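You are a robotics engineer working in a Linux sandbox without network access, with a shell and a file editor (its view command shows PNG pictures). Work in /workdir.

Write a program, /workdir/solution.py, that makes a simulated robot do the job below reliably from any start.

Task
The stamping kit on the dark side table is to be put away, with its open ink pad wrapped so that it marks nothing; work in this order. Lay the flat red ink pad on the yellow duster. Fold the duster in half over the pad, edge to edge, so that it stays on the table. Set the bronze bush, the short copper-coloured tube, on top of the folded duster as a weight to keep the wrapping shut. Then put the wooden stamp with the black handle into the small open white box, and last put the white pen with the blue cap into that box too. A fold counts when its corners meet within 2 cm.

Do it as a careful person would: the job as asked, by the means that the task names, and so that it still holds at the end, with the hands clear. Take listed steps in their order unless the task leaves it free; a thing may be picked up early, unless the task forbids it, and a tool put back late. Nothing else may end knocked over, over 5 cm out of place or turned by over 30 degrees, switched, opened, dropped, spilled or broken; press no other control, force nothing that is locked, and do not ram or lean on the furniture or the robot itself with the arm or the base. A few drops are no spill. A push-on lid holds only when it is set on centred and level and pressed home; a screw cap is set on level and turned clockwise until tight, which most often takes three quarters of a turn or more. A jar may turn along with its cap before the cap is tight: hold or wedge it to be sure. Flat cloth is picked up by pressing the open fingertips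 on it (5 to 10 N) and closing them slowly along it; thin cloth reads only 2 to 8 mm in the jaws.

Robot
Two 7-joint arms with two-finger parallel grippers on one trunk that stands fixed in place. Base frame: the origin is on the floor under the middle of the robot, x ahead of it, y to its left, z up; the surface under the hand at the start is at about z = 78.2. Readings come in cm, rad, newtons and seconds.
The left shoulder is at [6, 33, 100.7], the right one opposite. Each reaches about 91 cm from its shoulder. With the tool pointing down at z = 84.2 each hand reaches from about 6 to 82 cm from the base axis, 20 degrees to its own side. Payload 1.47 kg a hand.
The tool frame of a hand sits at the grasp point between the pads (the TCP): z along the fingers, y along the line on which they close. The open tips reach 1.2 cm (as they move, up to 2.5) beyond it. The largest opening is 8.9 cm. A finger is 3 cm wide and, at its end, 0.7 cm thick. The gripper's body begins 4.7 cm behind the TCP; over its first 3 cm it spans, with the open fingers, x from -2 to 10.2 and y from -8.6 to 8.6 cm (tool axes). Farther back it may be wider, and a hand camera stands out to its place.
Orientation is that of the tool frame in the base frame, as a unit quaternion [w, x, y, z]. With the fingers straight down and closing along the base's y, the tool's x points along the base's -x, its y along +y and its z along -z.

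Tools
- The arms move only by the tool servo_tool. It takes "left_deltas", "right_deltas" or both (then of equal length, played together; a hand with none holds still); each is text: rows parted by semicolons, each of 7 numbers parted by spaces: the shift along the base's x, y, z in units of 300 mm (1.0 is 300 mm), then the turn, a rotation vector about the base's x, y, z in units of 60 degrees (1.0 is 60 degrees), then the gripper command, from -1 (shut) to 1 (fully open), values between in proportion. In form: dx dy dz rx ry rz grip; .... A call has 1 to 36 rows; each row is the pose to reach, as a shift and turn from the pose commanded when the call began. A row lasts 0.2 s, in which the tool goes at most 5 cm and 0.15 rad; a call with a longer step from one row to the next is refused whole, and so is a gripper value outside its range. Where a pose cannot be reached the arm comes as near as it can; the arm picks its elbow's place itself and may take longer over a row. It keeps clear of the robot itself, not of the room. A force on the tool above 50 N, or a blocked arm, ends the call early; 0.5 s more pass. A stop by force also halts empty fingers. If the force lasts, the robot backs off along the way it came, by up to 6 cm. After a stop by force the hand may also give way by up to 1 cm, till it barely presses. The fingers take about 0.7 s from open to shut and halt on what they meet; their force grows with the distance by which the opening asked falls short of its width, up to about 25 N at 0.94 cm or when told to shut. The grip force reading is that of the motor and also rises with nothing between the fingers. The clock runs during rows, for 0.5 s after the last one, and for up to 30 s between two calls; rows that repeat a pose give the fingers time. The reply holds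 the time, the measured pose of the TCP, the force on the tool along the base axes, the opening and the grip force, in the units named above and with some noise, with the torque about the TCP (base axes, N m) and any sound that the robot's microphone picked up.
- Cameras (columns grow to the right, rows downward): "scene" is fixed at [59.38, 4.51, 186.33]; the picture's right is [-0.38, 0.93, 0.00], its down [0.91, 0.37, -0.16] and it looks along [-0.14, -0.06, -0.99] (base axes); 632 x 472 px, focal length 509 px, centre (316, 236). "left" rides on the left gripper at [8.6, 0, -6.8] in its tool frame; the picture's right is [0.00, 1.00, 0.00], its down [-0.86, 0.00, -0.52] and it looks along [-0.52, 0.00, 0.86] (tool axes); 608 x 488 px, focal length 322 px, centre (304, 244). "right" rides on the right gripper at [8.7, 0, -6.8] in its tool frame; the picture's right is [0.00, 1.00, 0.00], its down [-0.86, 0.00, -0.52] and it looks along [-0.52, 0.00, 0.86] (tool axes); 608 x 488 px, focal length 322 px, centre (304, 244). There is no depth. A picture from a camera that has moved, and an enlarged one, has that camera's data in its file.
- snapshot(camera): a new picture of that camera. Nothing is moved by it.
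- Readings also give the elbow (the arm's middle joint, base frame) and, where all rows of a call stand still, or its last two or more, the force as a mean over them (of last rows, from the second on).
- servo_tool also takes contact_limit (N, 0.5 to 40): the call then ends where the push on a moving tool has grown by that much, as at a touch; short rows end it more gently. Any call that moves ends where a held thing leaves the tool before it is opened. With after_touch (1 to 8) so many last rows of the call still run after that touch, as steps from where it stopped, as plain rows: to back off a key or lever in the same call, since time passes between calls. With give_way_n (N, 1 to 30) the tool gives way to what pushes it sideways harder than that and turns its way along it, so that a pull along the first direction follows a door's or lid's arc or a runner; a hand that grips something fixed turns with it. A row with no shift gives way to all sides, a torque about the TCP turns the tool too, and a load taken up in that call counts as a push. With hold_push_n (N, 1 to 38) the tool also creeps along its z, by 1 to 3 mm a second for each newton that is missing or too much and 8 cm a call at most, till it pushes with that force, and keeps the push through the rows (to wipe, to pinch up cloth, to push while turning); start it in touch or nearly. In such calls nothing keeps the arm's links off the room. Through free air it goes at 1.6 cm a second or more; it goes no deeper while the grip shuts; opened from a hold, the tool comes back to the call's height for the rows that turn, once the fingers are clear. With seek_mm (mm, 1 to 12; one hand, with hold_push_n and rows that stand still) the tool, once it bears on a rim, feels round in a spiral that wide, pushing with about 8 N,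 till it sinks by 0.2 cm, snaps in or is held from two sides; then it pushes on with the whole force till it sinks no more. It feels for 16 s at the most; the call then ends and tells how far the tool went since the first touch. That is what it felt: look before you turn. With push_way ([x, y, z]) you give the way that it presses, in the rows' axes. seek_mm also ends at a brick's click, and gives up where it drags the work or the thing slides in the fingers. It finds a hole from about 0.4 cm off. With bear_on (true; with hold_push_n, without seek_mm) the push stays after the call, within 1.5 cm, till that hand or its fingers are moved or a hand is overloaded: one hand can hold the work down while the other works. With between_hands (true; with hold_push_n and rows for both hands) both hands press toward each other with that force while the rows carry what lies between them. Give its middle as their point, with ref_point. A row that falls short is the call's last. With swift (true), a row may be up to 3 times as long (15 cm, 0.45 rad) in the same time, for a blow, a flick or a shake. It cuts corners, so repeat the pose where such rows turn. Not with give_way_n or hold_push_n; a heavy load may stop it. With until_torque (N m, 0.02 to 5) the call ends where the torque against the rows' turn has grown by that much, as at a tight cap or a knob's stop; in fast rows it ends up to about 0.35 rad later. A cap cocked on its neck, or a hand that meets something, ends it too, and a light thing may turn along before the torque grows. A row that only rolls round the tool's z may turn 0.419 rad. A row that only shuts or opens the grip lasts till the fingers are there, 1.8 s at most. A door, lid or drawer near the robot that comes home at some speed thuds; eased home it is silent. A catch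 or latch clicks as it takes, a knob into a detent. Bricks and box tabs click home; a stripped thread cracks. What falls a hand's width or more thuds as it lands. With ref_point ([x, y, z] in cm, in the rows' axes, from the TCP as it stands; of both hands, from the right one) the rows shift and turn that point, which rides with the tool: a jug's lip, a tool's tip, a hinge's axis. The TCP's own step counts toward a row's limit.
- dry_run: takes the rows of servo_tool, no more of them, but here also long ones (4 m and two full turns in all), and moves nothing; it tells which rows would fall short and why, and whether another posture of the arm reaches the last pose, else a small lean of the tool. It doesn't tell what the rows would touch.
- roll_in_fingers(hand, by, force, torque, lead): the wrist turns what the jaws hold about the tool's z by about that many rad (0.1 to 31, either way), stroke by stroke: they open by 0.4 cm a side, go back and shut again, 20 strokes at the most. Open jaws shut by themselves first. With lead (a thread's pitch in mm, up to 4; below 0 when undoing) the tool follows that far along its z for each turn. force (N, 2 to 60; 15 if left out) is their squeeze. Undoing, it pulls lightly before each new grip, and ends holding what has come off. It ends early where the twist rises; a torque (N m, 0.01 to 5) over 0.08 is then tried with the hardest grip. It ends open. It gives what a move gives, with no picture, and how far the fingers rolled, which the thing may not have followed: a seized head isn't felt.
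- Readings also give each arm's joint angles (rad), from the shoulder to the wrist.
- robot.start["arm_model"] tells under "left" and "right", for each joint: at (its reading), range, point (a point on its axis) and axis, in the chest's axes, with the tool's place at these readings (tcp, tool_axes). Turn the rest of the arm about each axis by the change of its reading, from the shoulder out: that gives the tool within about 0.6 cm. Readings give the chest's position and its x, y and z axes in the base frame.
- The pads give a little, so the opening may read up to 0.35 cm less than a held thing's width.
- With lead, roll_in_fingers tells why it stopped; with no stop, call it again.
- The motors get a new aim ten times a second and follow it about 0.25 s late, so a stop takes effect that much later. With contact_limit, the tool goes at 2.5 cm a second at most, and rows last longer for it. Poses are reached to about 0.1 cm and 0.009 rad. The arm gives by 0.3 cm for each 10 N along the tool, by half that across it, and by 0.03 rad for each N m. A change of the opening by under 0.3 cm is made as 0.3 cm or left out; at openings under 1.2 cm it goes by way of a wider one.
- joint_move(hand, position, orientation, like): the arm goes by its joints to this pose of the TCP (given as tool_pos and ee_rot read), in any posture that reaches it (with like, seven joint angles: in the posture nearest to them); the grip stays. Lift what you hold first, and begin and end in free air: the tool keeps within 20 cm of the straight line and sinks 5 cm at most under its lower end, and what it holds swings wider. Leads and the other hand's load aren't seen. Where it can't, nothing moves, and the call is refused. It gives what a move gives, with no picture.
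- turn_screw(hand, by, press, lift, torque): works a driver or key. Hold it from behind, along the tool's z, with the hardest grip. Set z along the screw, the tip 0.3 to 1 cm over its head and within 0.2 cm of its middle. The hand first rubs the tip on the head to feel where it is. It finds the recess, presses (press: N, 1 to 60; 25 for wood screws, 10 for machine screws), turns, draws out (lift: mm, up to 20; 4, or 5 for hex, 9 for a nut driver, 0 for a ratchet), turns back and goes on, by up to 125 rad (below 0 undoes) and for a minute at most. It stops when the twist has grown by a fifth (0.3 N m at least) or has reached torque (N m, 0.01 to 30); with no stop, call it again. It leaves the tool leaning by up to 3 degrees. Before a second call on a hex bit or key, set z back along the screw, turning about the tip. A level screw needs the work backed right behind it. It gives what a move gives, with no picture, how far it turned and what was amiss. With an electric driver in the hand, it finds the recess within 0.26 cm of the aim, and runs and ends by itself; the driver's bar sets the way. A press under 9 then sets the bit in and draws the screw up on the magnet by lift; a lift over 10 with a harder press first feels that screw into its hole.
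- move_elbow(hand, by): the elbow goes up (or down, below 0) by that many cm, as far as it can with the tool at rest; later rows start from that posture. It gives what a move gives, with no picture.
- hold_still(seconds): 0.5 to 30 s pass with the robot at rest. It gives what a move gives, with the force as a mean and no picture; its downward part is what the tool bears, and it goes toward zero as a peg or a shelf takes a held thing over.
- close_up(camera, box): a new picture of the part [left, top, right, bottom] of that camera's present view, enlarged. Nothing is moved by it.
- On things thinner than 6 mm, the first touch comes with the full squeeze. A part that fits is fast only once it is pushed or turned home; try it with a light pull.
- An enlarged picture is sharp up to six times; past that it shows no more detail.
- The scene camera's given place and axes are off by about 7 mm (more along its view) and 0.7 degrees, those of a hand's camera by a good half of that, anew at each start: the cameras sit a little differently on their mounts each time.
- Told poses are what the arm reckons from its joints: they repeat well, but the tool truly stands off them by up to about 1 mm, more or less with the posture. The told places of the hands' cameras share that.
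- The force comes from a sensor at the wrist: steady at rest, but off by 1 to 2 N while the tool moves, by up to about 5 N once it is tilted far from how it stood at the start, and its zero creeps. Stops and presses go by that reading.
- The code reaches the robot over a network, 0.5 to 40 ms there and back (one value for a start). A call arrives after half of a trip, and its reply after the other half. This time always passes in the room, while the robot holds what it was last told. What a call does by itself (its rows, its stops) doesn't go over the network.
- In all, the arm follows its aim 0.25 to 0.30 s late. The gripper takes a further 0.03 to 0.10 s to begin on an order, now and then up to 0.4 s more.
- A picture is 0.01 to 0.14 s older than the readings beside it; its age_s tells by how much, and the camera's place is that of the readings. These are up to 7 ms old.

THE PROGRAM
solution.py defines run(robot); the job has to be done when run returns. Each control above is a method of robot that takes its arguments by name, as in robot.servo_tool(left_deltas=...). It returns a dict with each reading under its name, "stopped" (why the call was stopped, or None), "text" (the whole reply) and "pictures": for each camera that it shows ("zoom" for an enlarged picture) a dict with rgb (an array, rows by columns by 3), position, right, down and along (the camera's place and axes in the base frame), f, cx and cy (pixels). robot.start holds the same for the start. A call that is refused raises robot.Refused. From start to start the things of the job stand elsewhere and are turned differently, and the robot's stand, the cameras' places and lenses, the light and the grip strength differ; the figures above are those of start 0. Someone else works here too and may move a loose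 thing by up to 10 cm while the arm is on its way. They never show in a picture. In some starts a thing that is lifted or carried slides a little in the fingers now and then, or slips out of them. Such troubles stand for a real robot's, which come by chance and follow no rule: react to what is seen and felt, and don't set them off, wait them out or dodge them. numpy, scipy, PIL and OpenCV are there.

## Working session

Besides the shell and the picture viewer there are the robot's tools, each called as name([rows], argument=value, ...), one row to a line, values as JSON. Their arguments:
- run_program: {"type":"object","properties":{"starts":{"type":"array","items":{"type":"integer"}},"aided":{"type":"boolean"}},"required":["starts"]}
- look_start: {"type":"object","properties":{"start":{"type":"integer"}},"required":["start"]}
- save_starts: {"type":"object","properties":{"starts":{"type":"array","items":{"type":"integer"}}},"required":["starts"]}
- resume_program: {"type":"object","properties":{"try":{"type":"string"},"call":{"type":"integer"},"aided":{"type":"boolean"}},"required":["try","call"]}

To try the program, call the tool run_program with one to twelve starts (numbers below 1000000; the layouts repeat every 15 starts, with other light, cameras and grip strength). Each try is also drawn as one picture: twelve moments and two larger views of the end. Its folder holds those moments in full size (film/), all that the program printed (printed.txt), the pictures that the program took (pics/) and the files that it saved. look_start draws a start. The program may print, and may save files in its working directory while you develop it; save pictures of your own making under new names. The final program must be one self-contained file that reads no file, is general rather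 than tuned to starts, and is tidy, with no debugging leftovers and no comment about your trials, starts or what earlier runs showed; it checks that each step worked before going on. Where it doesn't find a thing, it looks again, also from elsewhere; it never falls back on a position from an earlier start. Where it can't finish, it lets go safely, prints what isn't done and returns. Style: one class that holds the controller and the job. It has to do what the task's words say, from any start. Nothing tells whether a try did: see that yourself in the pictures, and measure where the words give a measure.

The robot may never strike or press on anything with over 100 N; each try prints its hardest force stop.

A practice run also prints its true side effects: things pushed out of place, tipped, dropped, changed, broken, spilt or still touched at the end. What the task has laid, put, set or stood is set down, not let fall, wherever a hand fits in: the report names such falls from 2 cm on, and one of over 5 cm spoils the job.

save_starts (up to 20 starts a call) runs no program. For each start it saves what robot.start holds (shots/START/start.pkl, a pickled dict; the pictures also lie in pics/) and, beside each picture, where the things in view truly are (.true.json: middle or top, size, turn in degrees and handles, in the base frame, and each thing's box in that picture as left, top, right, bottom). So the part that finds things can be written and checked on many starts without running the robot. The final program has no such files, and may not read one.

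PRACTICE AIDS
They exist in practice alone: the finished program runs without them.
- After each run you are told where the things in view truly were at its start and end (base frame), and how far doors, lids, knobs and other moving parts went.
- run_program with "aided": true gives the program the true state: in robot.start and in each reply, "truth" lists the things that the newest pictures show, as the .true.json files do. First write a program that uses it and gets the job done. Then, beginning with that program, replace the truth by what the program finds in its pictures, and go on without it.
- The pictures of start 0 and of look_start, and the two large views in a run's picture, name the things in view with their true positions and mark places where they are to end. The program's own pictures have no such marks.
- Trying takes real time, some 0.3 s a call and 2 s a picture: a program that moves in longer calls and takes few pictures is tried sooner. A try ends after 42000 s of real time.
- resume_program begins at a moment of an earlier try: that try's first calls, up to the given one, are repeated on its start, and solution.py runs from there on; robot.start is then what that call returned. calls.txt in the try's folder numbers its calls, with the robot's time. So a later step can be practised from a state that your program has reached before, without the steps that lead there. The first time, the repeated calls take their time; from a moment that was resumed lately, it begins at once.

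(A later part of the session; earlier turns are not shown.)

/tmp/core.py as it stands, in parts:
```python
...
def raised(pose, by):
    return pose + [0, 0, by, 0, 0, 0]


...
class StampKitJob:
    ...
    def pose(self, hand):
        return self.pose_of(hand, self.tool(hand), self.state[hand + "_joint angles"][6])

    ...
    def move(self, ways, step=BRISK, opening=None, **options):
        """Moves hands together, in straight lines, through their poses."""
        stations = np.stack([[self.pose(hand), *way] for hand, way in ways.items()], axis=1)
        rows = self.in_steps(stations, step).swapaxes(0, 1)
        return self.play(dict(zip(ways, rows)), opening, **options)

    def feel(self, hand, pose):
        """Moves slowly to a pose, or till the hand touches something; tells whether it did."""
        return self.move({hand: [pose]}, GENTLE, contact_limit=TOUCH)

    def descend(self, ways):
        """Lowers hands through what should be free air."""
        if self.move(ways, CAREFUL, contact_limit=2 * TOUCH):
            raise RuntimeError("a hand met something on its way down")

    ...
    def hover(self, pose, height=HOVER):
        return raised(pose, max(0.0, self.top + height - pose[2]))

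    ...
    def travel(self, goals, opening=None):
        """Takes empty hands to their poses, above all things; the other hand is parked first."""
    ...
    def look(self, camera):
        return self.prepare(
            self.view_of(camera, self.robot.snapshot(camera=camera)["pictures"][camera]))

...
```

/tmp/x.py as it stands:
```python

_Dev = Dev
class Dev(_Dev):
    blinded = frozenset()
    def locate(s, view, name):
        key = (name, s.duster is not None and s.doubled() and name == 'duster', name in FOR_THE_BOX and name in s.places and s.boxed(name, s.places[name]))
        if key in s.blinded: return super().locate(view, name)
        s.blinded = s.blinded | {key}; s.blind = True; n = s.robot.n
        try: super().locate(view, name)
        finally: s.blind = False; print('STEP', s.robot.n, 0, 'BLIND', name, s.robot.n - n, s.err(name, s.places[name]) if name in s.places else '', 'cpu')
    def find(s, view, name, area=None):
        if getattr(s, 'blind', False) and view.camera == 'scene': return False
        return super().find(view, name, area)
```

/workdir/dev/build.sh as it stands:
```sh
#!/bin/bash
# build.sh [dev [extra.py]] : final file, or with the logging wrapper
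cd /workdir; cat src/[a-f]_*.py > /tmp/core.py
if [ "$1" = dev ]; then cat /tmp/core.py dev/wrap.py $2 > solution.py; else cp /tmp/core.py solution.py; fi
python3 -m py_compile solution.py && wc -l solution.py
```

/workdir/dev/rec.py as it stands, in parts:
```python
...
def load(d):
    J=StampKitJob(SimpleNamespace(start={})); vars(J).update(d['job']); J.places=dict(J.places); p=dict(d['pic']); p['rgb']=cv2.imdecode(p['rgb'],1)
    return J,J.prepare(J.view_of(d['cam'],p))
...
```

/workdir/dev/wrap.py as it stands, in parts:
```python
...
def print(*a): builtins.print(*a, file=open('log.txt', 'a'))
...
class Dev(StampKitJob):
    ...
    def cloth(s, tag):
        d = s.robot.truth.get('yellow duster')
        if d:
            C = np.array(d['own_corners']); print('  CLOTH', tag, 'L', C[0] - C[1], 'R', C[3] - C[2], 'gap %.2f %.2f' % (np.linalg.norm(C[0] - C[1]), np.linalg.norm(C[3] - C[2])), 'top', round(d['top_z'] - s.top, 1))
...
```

View /workdir/runs/019_start131/film.png

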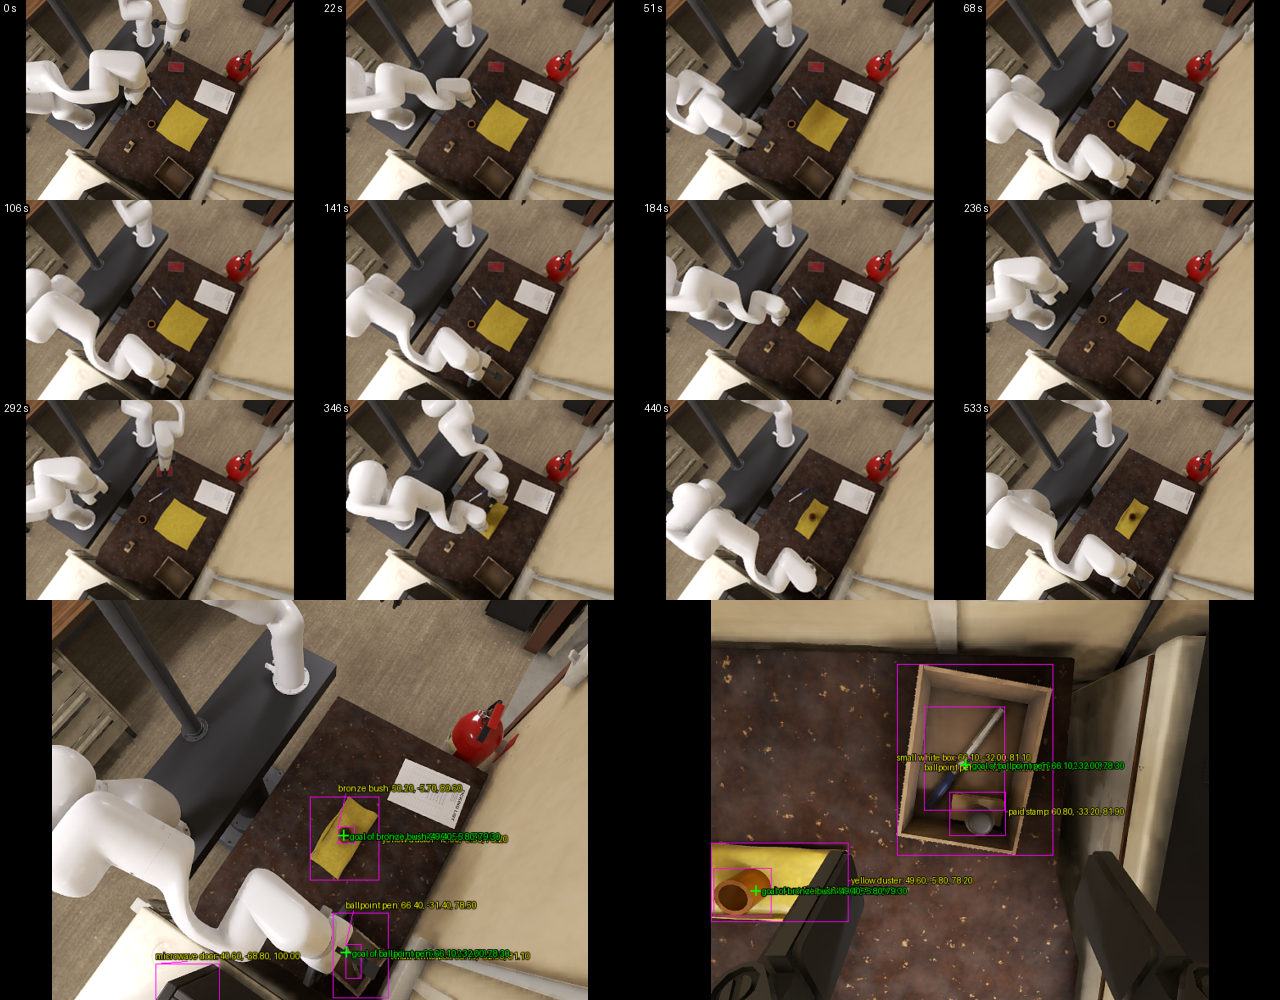

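```bash
cd /workdir; grep -n -E "search|refine" runs/019_start145/log.txt | sed -n 1,30p | cut -c1-140; echo; awk '/fold the duster over/{f=1} f{print} /STEP.*put the stamp/{exit}' runs/019_start131/log.txt | grep -v refine | cut -c1-150 | sed -E 's/ el .*//' | head -70
```

```text
21:    search 21 right box 0.24 err [-12.46  27.36   0.08] 85 tilt 0
24:    search 24 right box 0.26 err [-6.15 31.44  0.08] 85 tilt 0
27:    search 28 right box 0.26 err [-33.52  25.33   0.08] -25 tilt 0
30:    search 31 right box 0.70 err [-0.07 -0.03  0.08] -0 tilt 0
34:    search 34 right bush 0.08 err [ 29.75 -17.77   0.08] 0 tilt 0
37:    search 37 right bush 0.79 err [-0.06 -0.06  0.08] 0 tilt 0
41:    search 40 right stamp 0.36 err [26.98 -9.8  -2.32] 9 tilt 0 TIPPED
44:    search 43 right stamp 0.26 err [ 7.7  30.21 -2.32] 75 tilt 0 TIPPED
47:    search 46 right stamp 0.54 err [24.25 -3.74 -1.11] -73 tilt 0 TIPPED
51:    search 49 right pen 0.19 err [ 32.81 -29.13   7.16] 25 tilt 0
54:    search 52 right pen 0.89 err [-0.16 -0.14  0.16] -0 tilt 0
58:    search 55 right pad 0.00 err [  7.27 -38.21   0.13] 70 tilt 0
61:    search 58 right pad 0.00 err [ 19.1  -11.54   0.13] 72 tilt 0
64:    search 61 right pad 0.00 err [ 42.27 -14.34   0.13] -12 tilt 0
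67:    search 65 right pad 0.00 err [ 19.86 -40.29   0.28] 17 tilt 0
70:    search 68 right pad 0.00 err [  1.39 -35.69   0.13] 65 tilt 0
75:    search 74 left pad 0.78 err [ 0.04 -0.13  0.13] 0 tilt 0
83:    refine 79 right pen 0.87 err [-0.08 -0.14  0.16] -0 tilt 0
86:    refine 82 right pen 0.83 err [ 0.   -0.14  0.16] -0 tilt 0
88:    refine 84 scene stamp 0.13 err [24.4  -2.43 -1.11] -78 tilt 0 TIPPED
89:    search 84 scene stamp 0.27 err [34.71  7.47  7.03] 11 tilt 0
92:    refine 87 scene stamp 0.12 err [24.32 -2.43 -1.11] -78 tilt 0 TIPPED
93:    search 87 scene stamp 0.27 err [34.71  7.47  7.03] 11 tilt 0
104:    refine 95 scene stamp 0.13 err [24.32 -2.43 -1.11] -78 tilt 0 TIPPED
105:    search 95 scene stamp 0.68 err [-0.17 -0.09  0.03] -0 tilt 0
124:    refine 109 left pad 0.78 err [ 0.04 -0.13  0.13] 0 tilt 0
127:    refine 112 left pad -0.01 err [-0.24 -3.85  0.13] 6 tilt 0
128:    search 112 left pad 0.71 err [ 0.04 -0.23  0.13] -0 tilt 0
140:    refine 120 left pad 0.76 err [ 0.04 -0.07  0.13] -0 tilt 0
143:    refine 123 left pad 0.68 err [ 0.04 -0.15  0.13] -0 tilt 0

STEP 158 318.3 fold the duster over the pad cpu 0.0
      . 159 326.1 l [62.42  3.98 13.  ] w 3.12 F [-0.1, -0.4, 0.2]
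      . 159 326.1 r [ 62.17 -15.15  12.97] w 3.04 F [0.2, -0.4, 0.0]
      . 160 327.1 l [62.42  3.99 12.98] w 3.12 F [0.0, -0.2, 0.1]
      . 160 327.1 r [ 62.02 -15.2   13.  ] w 3.04 F [0.1, -0.4, 0.4]
  corner 1 before [-0.07  0.28] [ 0.07 -0.04] now [-0.07 -0.08] [-0.05 -0.04]
      . 163 333.0 l [65.8   3.54  4.61] w 3.12 F [0.1, -0.4, 0.4]
      . 163 333.0 r [ 65.39 -15.17   4.6 ] w 3.04 F [0.1, -0.5, 0.2]
      . 164 335.1 l [65.84  3.48  2.51] w 3.15 F [0.1, -0.5, 1.4]
      . 165 337.2 r [ 65.49 -15.2    2.56] w 3.04 F [0.0, -0.5, 0.9]
      . 166 340.0 l [64.45  3.47  2.51] w 0.46 F [1.4, -0.8, 5.4]
      . 166 340.0 r [ 64.18 -15.11   2.5 ] w 0.23 F [1.1, -1.0, 6.6]
      . 167 342.9 l [54.97  3.97 10.16] w 0.23 F [0.2, -3.1, 0.3]
      . 167 342.9 r [ 54.33 -15.04  10.22] w 0.19 F [0.2, 2.5, 0.3]
  corner -1 before [-0.59  0.46] [-0.61 -0.08] now [-0.11 -0.02] [-0.01  0.16]
      . 170 346.4 l [46.58  3.9   3.27] w 0.23 F [0.0, -0.6, 0.7]
      . 170 346.4 r [ 46.12 -14.7    3.31] w 0.19 F [0.5, -0.2, 1.3]
      . 171 347.8 l [45.61  3.92  3.27] w 1.98 F [0.1, -0.5, 0.2]
      . 171 347.8 r [ 45.06 -14.72   3.26] w 2.05 F [0.2, -0.6, 0.0]
      . 172 349.6 l [45.56  3.98  7.24] w 1.98 F [-0.1, -0.5, 0.1]
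      . 172 349.6 r [ 45.11 -14.72   7.3 ] w 2.05 F [0.0, -0.5, 0.1]
      . 173 350.7 l [45.56  3.98  7.23] w 3.15 F [0.0, -0.5, 0.2]
      . 174 352.1 l [45.57  3.98 13.05] w 3.15 F [0.3, -0.4, 0.2]
      . 175 353.3 r [ 45.12 -14.71   7.28] w 3.23 F [-0.3, -0.6, -0.1]
      . 176 354.7 r [ 45.08 -14.7   12.96] w 3.23 F [0.3, -0.2, 0.4]
      . 177 361.3 l [29.   51.01 28.2 ] w 3.15 F [0.1, -0.7, 0.4]
      . 177 361.3 r [ 22.02 -21.05  31.28] w 3.23 F [0.1, -0.2, 0.0]
      . 179 363.3 l [29.02 51.   28.32] w 3.15 F [0.1, -0.5, 0.3]
      . 179 363.3 r [ 21.99 -21.01  31.27] w 3.23 F [0.2, -0.2, -0.1]
  duster [49.95 -5.65] depths [10.11  9.89] widths [22.22 22.09]
  CLOTH seen L [-0.2  0.   0.9] R [0.3 0.6 1.6] gap 0.92 1.73 top 1.6
STEP 180 363.3 set the bush on the duster cpu 0.0
  grasp bush ('right', array([ 36.25, -15.55,  80.54,  -3.67,   0.  ,   0.  ]), ((0, 0, 1.5), 4.4, 1.0, None)) cpu 0.2
      . 181 371.3 r [ 36.31 -15.49  13.03] w 6.04 F [0.0, -0.1, 0.2]
      . 182 372.2 r [ 36.24 -15.56  12.99] w 6.04 F [-0.3, -0.4, 0.3]
      . 184 375.8 r [ 36.29 -15.63   6.8 ] w 6.04 F [0.3, -0.5, 0.4]
      . 185 378.8 r [ 36.38 -15.63   2.79] w 6.04 F [0.1, -0.2, 0.3]
      . 187 380.4 r [ 36.29 -15.6    2.79] w 4.33 F [-0.4, -0.9, 0.8]
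      . 189 384.5 r [50.2  -5.76  6.17] w 4.33 F [-0.4, -0.5, -1.4]
      . 191 386.9 r [50.14 -5.66  6.16] w 4.33 F [-0.2, -0.7, -1.5]
    search 192 scene pen 0.19 err [-1.88  2.25  0.12] -26 tilt 0
      . 193 392.5 r [50.14 -5.67  6.15] w 4.33 F [-0.1, -0.7, -1.3]
      . 194 393.7 r [50.19 -5.62  6.18] w 4.33 F [0.0, -0.2, -1.1]
      . 195 395.8 r [50.19 -5.63  4.25] w 4.33 F [-0.2, -0.3, 0.2]
  let go bush [50.19 -5.63 81.99 -3.18  0.01 -0.  ] foot 1.36 tilt 0
      . 196 397.0 r [50.2  -5.65  4.25] w 5.47 F [0.0, 0.0, 0.1]
      . 197 398.8 r [50.23 -5.7  12.98] w 5.47 F [0.0, -0.2, 0.1]
      . 198 405.0 r [ 21.92 -21.    31.28] w 5.47 F [0.2, -0.3, 0.2]
      . 200 406.8 r [ 22.02 -20.94  31.3 ] w 5.47 F [0.3, -0.1, -0.2]
      . 202 412.7 r [46.4  -7.83 22.93] w 8.89 F [0.3, -0.3, 0.4]
      . 203 413.7 r [46.33 -7.86 23.04] w 8.89 F [0.3, -0.2, 0.1]
  duster [49.95 -5.83] depths [ 9.96 10.05] widths [22.68 21.6 ]
  CLOTH seen L [-0.2  0.   0.9] R [0.3 0.6 1.6] gap 0.92 1.73 top 1.6
STEP 204 0 BLIND duster 3  cpu
STEP 204 413.7 put the stamp into the box cpu 0.0
```

```bash
cd /workdir; for d in runs/01[3-9]_*; do grep CLOTH $d/log.txt | tail -1 | sed -E "s/.*gap/$(basename $d) gap/"; done | awk '{printf "%s %s %s %s; ", $1,$3,$4,$6}'; ls runs/019_start131/pics | sed -n 1,200p | paste -sd' ' | cut -c1-2500
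```

```text
013_start11 0.92 1.17 1.5; 013_start25 1.04 0.97 1.5; 013_start3 0.91 0.99 1.5; 013_start4 0.99 1.00 1.5; 013_start5 1.02 1.03 1.5; 013_start6 0.95 0.94 1.4; 013_start8 0.92 1.00 1.4; 013_start9 0.93 0.99 1.5; 014_start3 0.91 0.99 1.5; 015_start100 0.91 0.97 1.5; 015_start23 1.01 1.08 1.5; 015_start45 0.95 0.99 1.5; 015_start46 0.94 0.94 1.5; 015_start47 0.92 0.97 1.5; 015_start57 0.94 0.96 1.5; 015_start58 0.92 1.00 1.4; 015_start59 0.97 0.83 1.4; 015_start64 0.99 0.97 1.5; 015_start82 0.94 0.98 1.6; 016_start47 0.92 0.97 1.5; 017_start101 0.92 1.09 1.5; 017_start102 1.04 1.02 1.5; 017_start103 1.02 0.99 1.5; 017_start104 0.93 0.92 1.4; 017_start106 0.97 1.08 1.5; 017_start108 0.99 0.97 1.4; 017_start109 1.03 0.92 1.6; 017_start110 0.91 1.03 1.5; 017_start111 0.93 1.08 1.5; 017_start112 0.92 1.09 1.5; 017_start45 0.92 1.03 1.5; 017_start47 0.95 0.94 1.5; 019_start122 0.94 0.99 1.4; 019_start124 0.97 0.99 1.5; 019_start131 0.92 1.73 1.6; 019_start133 0.91 1.08 1.4; 019_start145 0.91 1.03 1.4; 019_start157 0.94 0.99 1.4; 000_left.json 000_left.png 000_right.json 000_right.png 000_scene.json 000_scene.png 002_left.json 002_left.png 003_right.json 003_right.png 006_left.json 006_left.png 007_right.json 007_right.png 009_scene.json 009_scene.png 020_zoom.json 020_zoom.png 024_right.json 024_right.png 027_right.json 027_right.png 031_right.json 031_right.png 035_right.json 035_right.png 039_right.json 039_right.png 043_right.json 043_right.png 046_right.json 046_right.png 050_right.json 050_right.png 054_right.json 054_right.png 058_right.json 058_right.png 062_right.json 062_right.png 066_right.json 066_right.png 070_right.json 070_right.png 074_right.json 074_right.png 077_right.json 077_right.png 081_right.json 081_right.png 084_right.json 084_right.png 088_right.json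 088_right.png 095_left.json 095_left.png 101_right.json 101_right.png 105_right.json 105_right.png 107_zoom.json 107_zoom.png 110_zoom.json 110_zoom.png 121_zoom.json 121_zoom.png 124_left.json 124_left.png 128_left.json 128_left.png 130_zoom.json 130_zoom.png 134_zoom.json 134_zoom.png 143_zoom.json 143_zoom.png 146_left.json 146_left.png 150_left.json 150_left.png 155_zoom.json 155_zoom.png 168_zoom.json 168_zoom.png 171_left.json 171_left.png 175_left.json 175_left.png 177_zoom.json 177_zoom.png 180_zoom.json 180_zoom.png 189_zoom.json 189_zoom.png 193_left.json 193_left.png 194_right.json 194_right.png 200_left.json 200_left.png 201_right.json 201_right.png 213_zoom.json 213_zoom.png 217_right.json 217_right.png 220_right.json 220_right.png 222_zoom.json 222_zoom.png 226_zoom.json 226_zoom.png 236_zoom.json 236_zoom.png 240_right.json 240_right.png 243_right.json 243_right.png 246_right.json 246_right.png 248_zoom.json 248_zoom.png 252_zoom.json 252_zoom.png 253_right.json 253_right.png 262_zoom.json 262_zoom.png 265_right.json 265_right.png 268_right.json 268_right.png 271_right.json 271_right.png 273_zoom.json 273_zoom.png 277_zoom.json 277_zoom.png 278_right.json 278_right.png 286_zoom.json 286_zoom.png 290_right.json 290_right.png
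```

```bash
cd /workdir; python3 - <<'EOF'
import cv2,numpy as np,glob
r='runs/019_start131/pics/'
a=[cv2.imread(r+n+'.png') for n in ('200_left','201_right','213_zoom','240_right')]
a=[cv2.resize(x,(608,488)) for x in a]
cv2.imwrite('/tmp/m.png',np.vstack([np.hstack(a[:2]),np.hstack(a[2:])]))
EOF
grep -n "" runs/019_start145/calls.txt | sed -n 44,48p | cut -c1-160; ls runs/019_start145/pics/*right.png | sed -n 1,16p | xargs -n1 basename | paste -sd' '
```

```text
44:44 87.5 s servo_tool
45:45 88.5 s servo_tool
46:46 88.5 s snapshot
47:47 97.2 s servo_tool
48:48 98.1 s servo_tool
000_right.png 003_right.png 007_right.png 024_right.png 027_right.png 031_right.png 036_right.png 040_right.png 044_right.png 047_right.png 051_right.png 055_right.png 059_right.png 063_right.png 067_right.png 071_right.png
```

View /tmp/m.png

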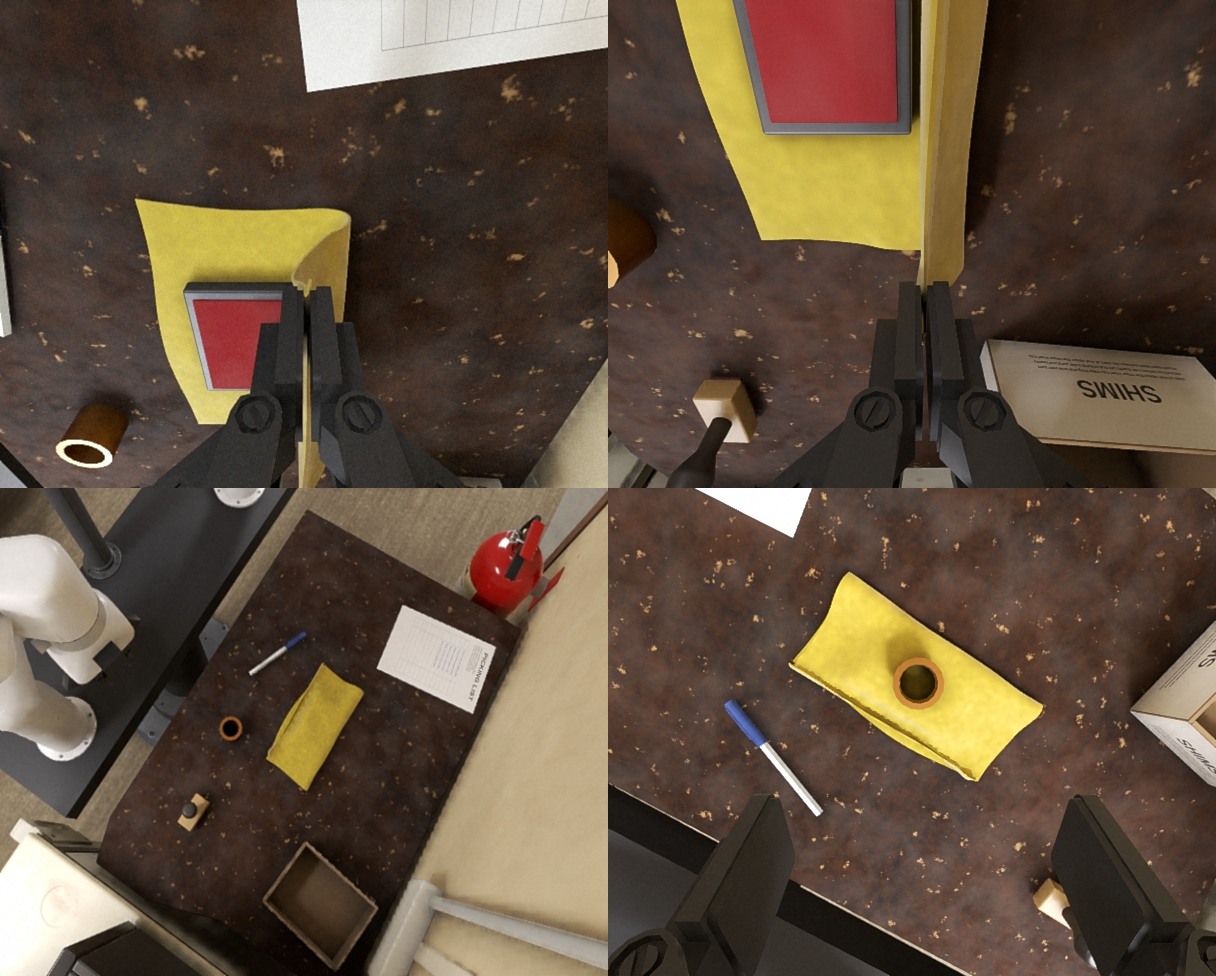

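```bash
cd /workdir; cat dev/resume.py; python3 - <<'EOF'
import pickle,sys
sys.path[:0]=['/tmp']
f=open('runs/019_start131/data.pkl','rb'); ns=[]
while True:
    try: ns.append(pickle.load(f)['n'])
    except EOFError: break
print([n for n in ns if 150<n<185])
EOF
```

```text
# resume.py RUN N > extra.py : job state at (or before) picture call N, for resume_program
from rec import *
import base64,zlib
R=list(recs(sys.argv[1])); d=[r for r in R if r['n']<=int(sys.argv[2])][-1]
sc=next(r for r in R if r['cam']=='scene'); p=dict(sc['pic']); p['rgb']=np.zeros_like(cv2.imdecode(p['rgb'],1))
job={k:v for k,v in d['job'].items() if k not in ('load',)}
print(f'''
import base64, zlib
def run(robot):
    job, pic = pickle.loads(zlib.decompress(base64.b64decode({base64.b64encode(zlib.compress(pickle.dumps((job,p))))!r})))
    spy = Spy(robot); spy.start = dict(robot.start, pictures=dict(scene=pic)); J = spy.job = Dev(spy)
    st = J.state; vars(J).update(job); J.state.update(st)
    try: (globals().get('script') or Dev.run)(J)
    except Exception: print(traceback.format_exc())
''')
[158, 161, 162, 168, 169, 180, 183]
```

```bash
cd /workdir; python3 dev/resume.py 019_start131 169 > /tmp/r131.py 2>/tmp/err || cat /tmp/err; cat /tmp/r131.py > /tmp/x.py; cat >> /tmp/x.py <<'EOF'
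def script(J):
    def side():
        p = np.array([49.5, -20, J.top + 5, -4.71, 0, 0.5])
        J.travel({'right': J.hover(p, 15)}, 8); J.descend({'right': [p]}); J.look('right'); J.cloth('side'); J.move({'right': [J.hover(p, 15)]})
    q = J.pose('right'); print(q)
    side()
    J.travel({'right': J.hover(q)}, 0.3)
    a = q.copy(); a[0] = 48.0; a[2] = J.top + 2.45 + 0.55
    J.descend({'right': [J.hover(a), raised(a, 2)]}); J.feel('right', a); J.look('right'); J.cloth('down')
    b = a.copy(); b[0] = 44.6
    J.move({'right': [b]}, 0.5); J.look('right'); J.cloth('stroked')
    J.move({'right': [raised(b, 4)]}, 1); J.look('right'); J.cloth('lifted')
    side()
EOF
dev/build.sh dev /tmp/x.py
```

```text
1434 solution.py
```

resume_program(try="019_start131", call=172, aided=true)

```text
start 131: the program ran to its end; ended at 405 s after 21 calls; force stops 0; side effects: none; picture: runs/020_start131/film.png
truly, at the start (base frame, cm): red ink pad middle [35.4, 23.6, 78.3], turned 27.0 degrees; yellow duster middle [56.7, -6.0, 77.7], its own corners [[68.1, 5.2, 77.7], [46.3, 5.5, 77.8], [45.8, -16.5, 77.7], [67.6, -16.9, 77.8]], 100% lying open; side table top top [53.9, -5.8, 77.7], turned -180.0 degrees; bronze bush middle [42.1, -15.1, 79.1], turned 171.0 degrees; paid stamp middle [38.4, -31.8, 81.5], turned -92.0 degrees; small white box middle [66.1, -32.0, 81.1], turned 82.0 degrees; ballpoint pen middle [36.7, 1.7, 78.1], turned -22.0 degrees
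truly, at the end (base frame, cm): red ink pad middle [50.5, -5.2, 78.4], turned 89.0 degrees; yellow duster middle [49.6, -5.8, 78.2], its own corners [[45.3, 5.5, 78.6], [45.5, 5.5, 77.7], [44.9, -16.4, 77.7], [43.9, -15.7, 79.0]], 49% lying open; side table top top [53.9, -5.8, 77.7], turned -180.0 degrees; bronze bush middle [36.3, -15.7, 79.1], turned 170.0 degrees; small white box middle [66.1, -32.0, 81.1], turned 82.0 degrees; ballpoint pen middle [36.1, 2.3, 78.1], turned 67.0 degrees; picking list middle [64.7, 19.3, 77.7], its own corners [[53.5, 25.4, 77.7], [55.1, 10.7, 77.7], [76.0, 13.1, 77.7], [74.3, 27.8, 77.7]], 100% lying open
truly, parts that move: microwave door turns from 0 (shut) to 100 (open) degrees: 0 at the start, 0 to 0 on the way, 0 at the end
```

```bash
cd /workdir; cut -c1-110 runs/020_start131/log.txt | sed -E 's/ el .*//'; cat > dev/mont.py <<'EOF'
import cv2,numpy as np,glob,sys
fs=sorted(glob.glob(sys.argv[1]))
box=[int(v) for v in sys.argv[2].split(',')] if len(sys.argv)>2 else None
a=[cv2.imread(f) for f in fs]
if box: a=[x[box[1]:box[3],box[0]:box[2]] for x in a]
a=[cv2.resize(x,(480,int(480*a[0].shape[0]/a[0].shape[1]))) for x in a]
while len(a)%3: a.append(a[0]*0)
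cv2.imwrite('/tmp/m.png',np.vstack([np.hstack(a[i:i+3]) for i in range(0,len(a),3)])); print(len(fs))
EOF
ls runs/020_start131/pics/*.png | xargs -n1 basename | paste -sd' '; python3 dev/mont.py 'runs/020_start131/pics/*right.png'
```

```text
[ 45.11 -14.74  85.03  -1.6    0.    -0.  ]
      . 1 356.4 l [28.99 50.96 28.26] w 0.0 F [0.1, -0.5, 0.1]
      . 2 357.3 l [29.   50.96 28.26] w 0.0 F [0.1, -0.4, 0.1]
      . 3 364.1 r [ 49.54 -19.95  15.02] w 8.02 F [0.5, -0.3, 0.1]
      . 4 365.1 r [ 49.44 -20.01  15.  ] w 8.02 F [0.5, 0.4, 0.3]
      . 5 369.9 r [ 49.47 -20.01   4.93] w 8.02 F [-0.1, -0.3, 0.3]
  CLOTH side L [-0.2  0.   0.9] R [0.3 0.6 1.6] gap 0.92 1.73 top 1.6
      . 7 371.4 r [ 49.53 -20.05  15.02] w 8.02 F [-0.1, -0.3, 0.0]
      . 8 378.6 r [ 45.15 -14.65  13.  ] w 0.3 F [-0.3, -0.2, 0.3]
      . 9 379.6 r [ 45.08 -14.79  12.97] w 0.3 F [0.0, 0.0, 0.3]
      . 10 384.7 r [ 48.02 -14.76   5.05] w 0.3 F [0.1, 0.0, -0.1]
      . 11 386.7 r [ 48.01 -14.72   2.96] w 0.3 F [0.2, -0.3, 0.3]
  CLOTH down L [-0.2  0.   0.9] R [0.3 0.6 1.6] gap 0.92 1.73 top 1.6
      . 13 388.9 r [ 44.55 -14.71   3.05] w 0.3 F [-0.1, -0.3, 0.2]
  CLOTH stroked L [-0.2  0.   0.9] R [-1.5  0.6  0.5] gap 0.92 1.69 top 1.6
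      . 15 390.6 r [ 44.63 -14.78   6.97] w 0.3 F [-0.1, -0.5, 0.1]
  CLOTH lifted L [-0.2  0.   0.9] R [-1.   0.7  1.3] gap 0.92 1.78 top 1.6
      . 17 397.4 r [ 49.51 -19.96  14.99] w 8.02 F [0.3, -0.4, -0.2]
      . 18 398.4 r [ 49.51 -20.06  15.02] w 8.02 F [0.2, -0.1, -0.3]
      . 19 403.2 r [ 49.48 -19.98   4.98] w 8.02 F [0.3, 0.0, -0.2]
  CLOTH side L [-0.2  0.   0.9] R [-1.   0.7  1.3] gap 0.92 1.78 top 1.6
      . 21 404.6 r [ 49.46 -19.95  15.05] w 8.02 F [0.1, 0.1, -0.1]
213_right.png 220_right.png 222_right.png 224_right.png 228_right.png
5
```

View /tmp/m.png

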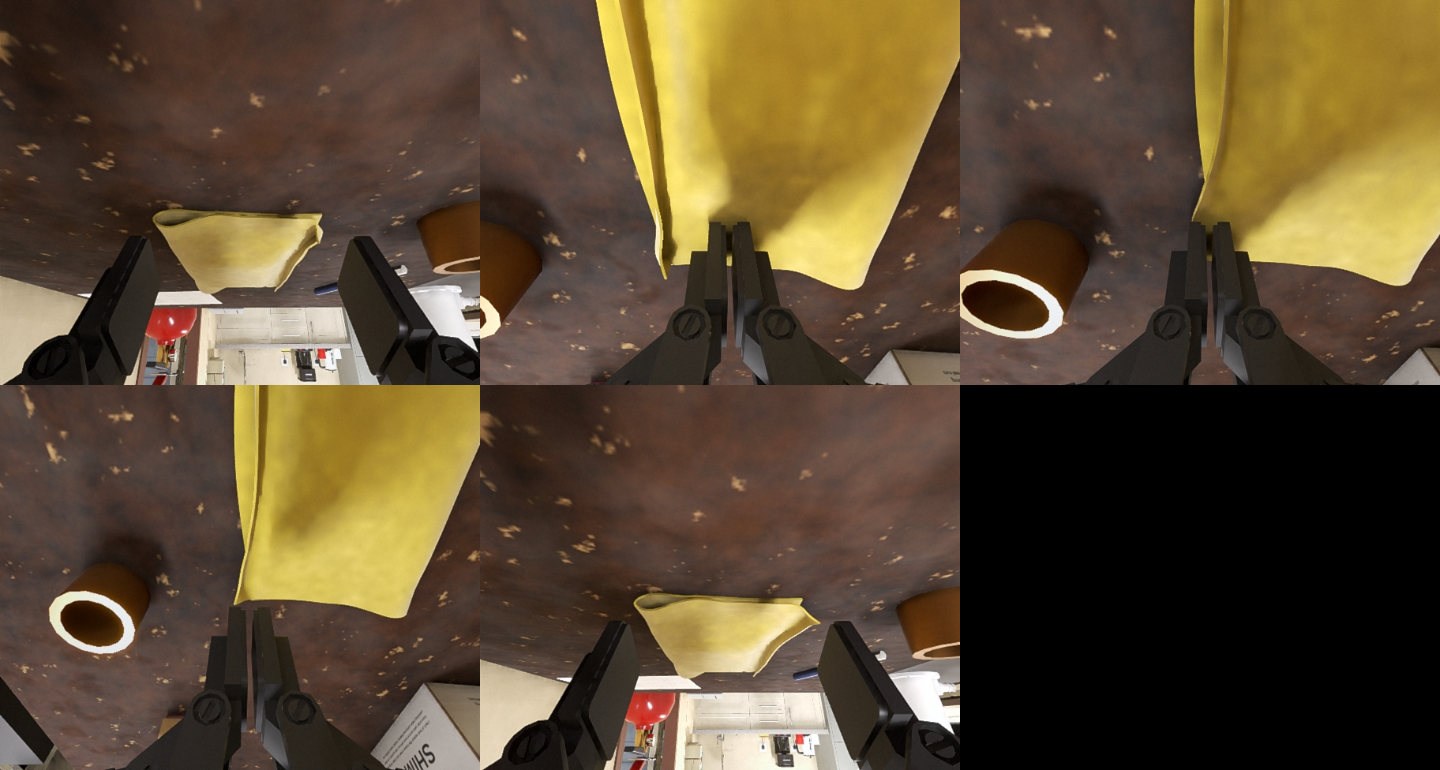

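```bash
cd /workdir; cp -r src src_021; dev/build.sh; grep -n -i -E "truth|open\(|pickle|debug|start[0-9]|trial|TODO" solution.py; grep -n "print(" solution.py; md5sum solution.py; python3 -c "
import random; random.seed(7)
print([15*random.randrange(20,60000)+k for k in range(12)])"
```

```text
1345 solution.py
1331:                    print("The job is done.")
1337:                print(f"Trying to {title}: {mishap}")
1341:        print("Not done:", "; ".join(self.undone))
54b788def0db3dbf538fc72648896de3  solution.py
[318630, 148591, 388427, 640188, 47764, 71510, 807651, 527092, 92828, 359784, 573205, 57326]
```

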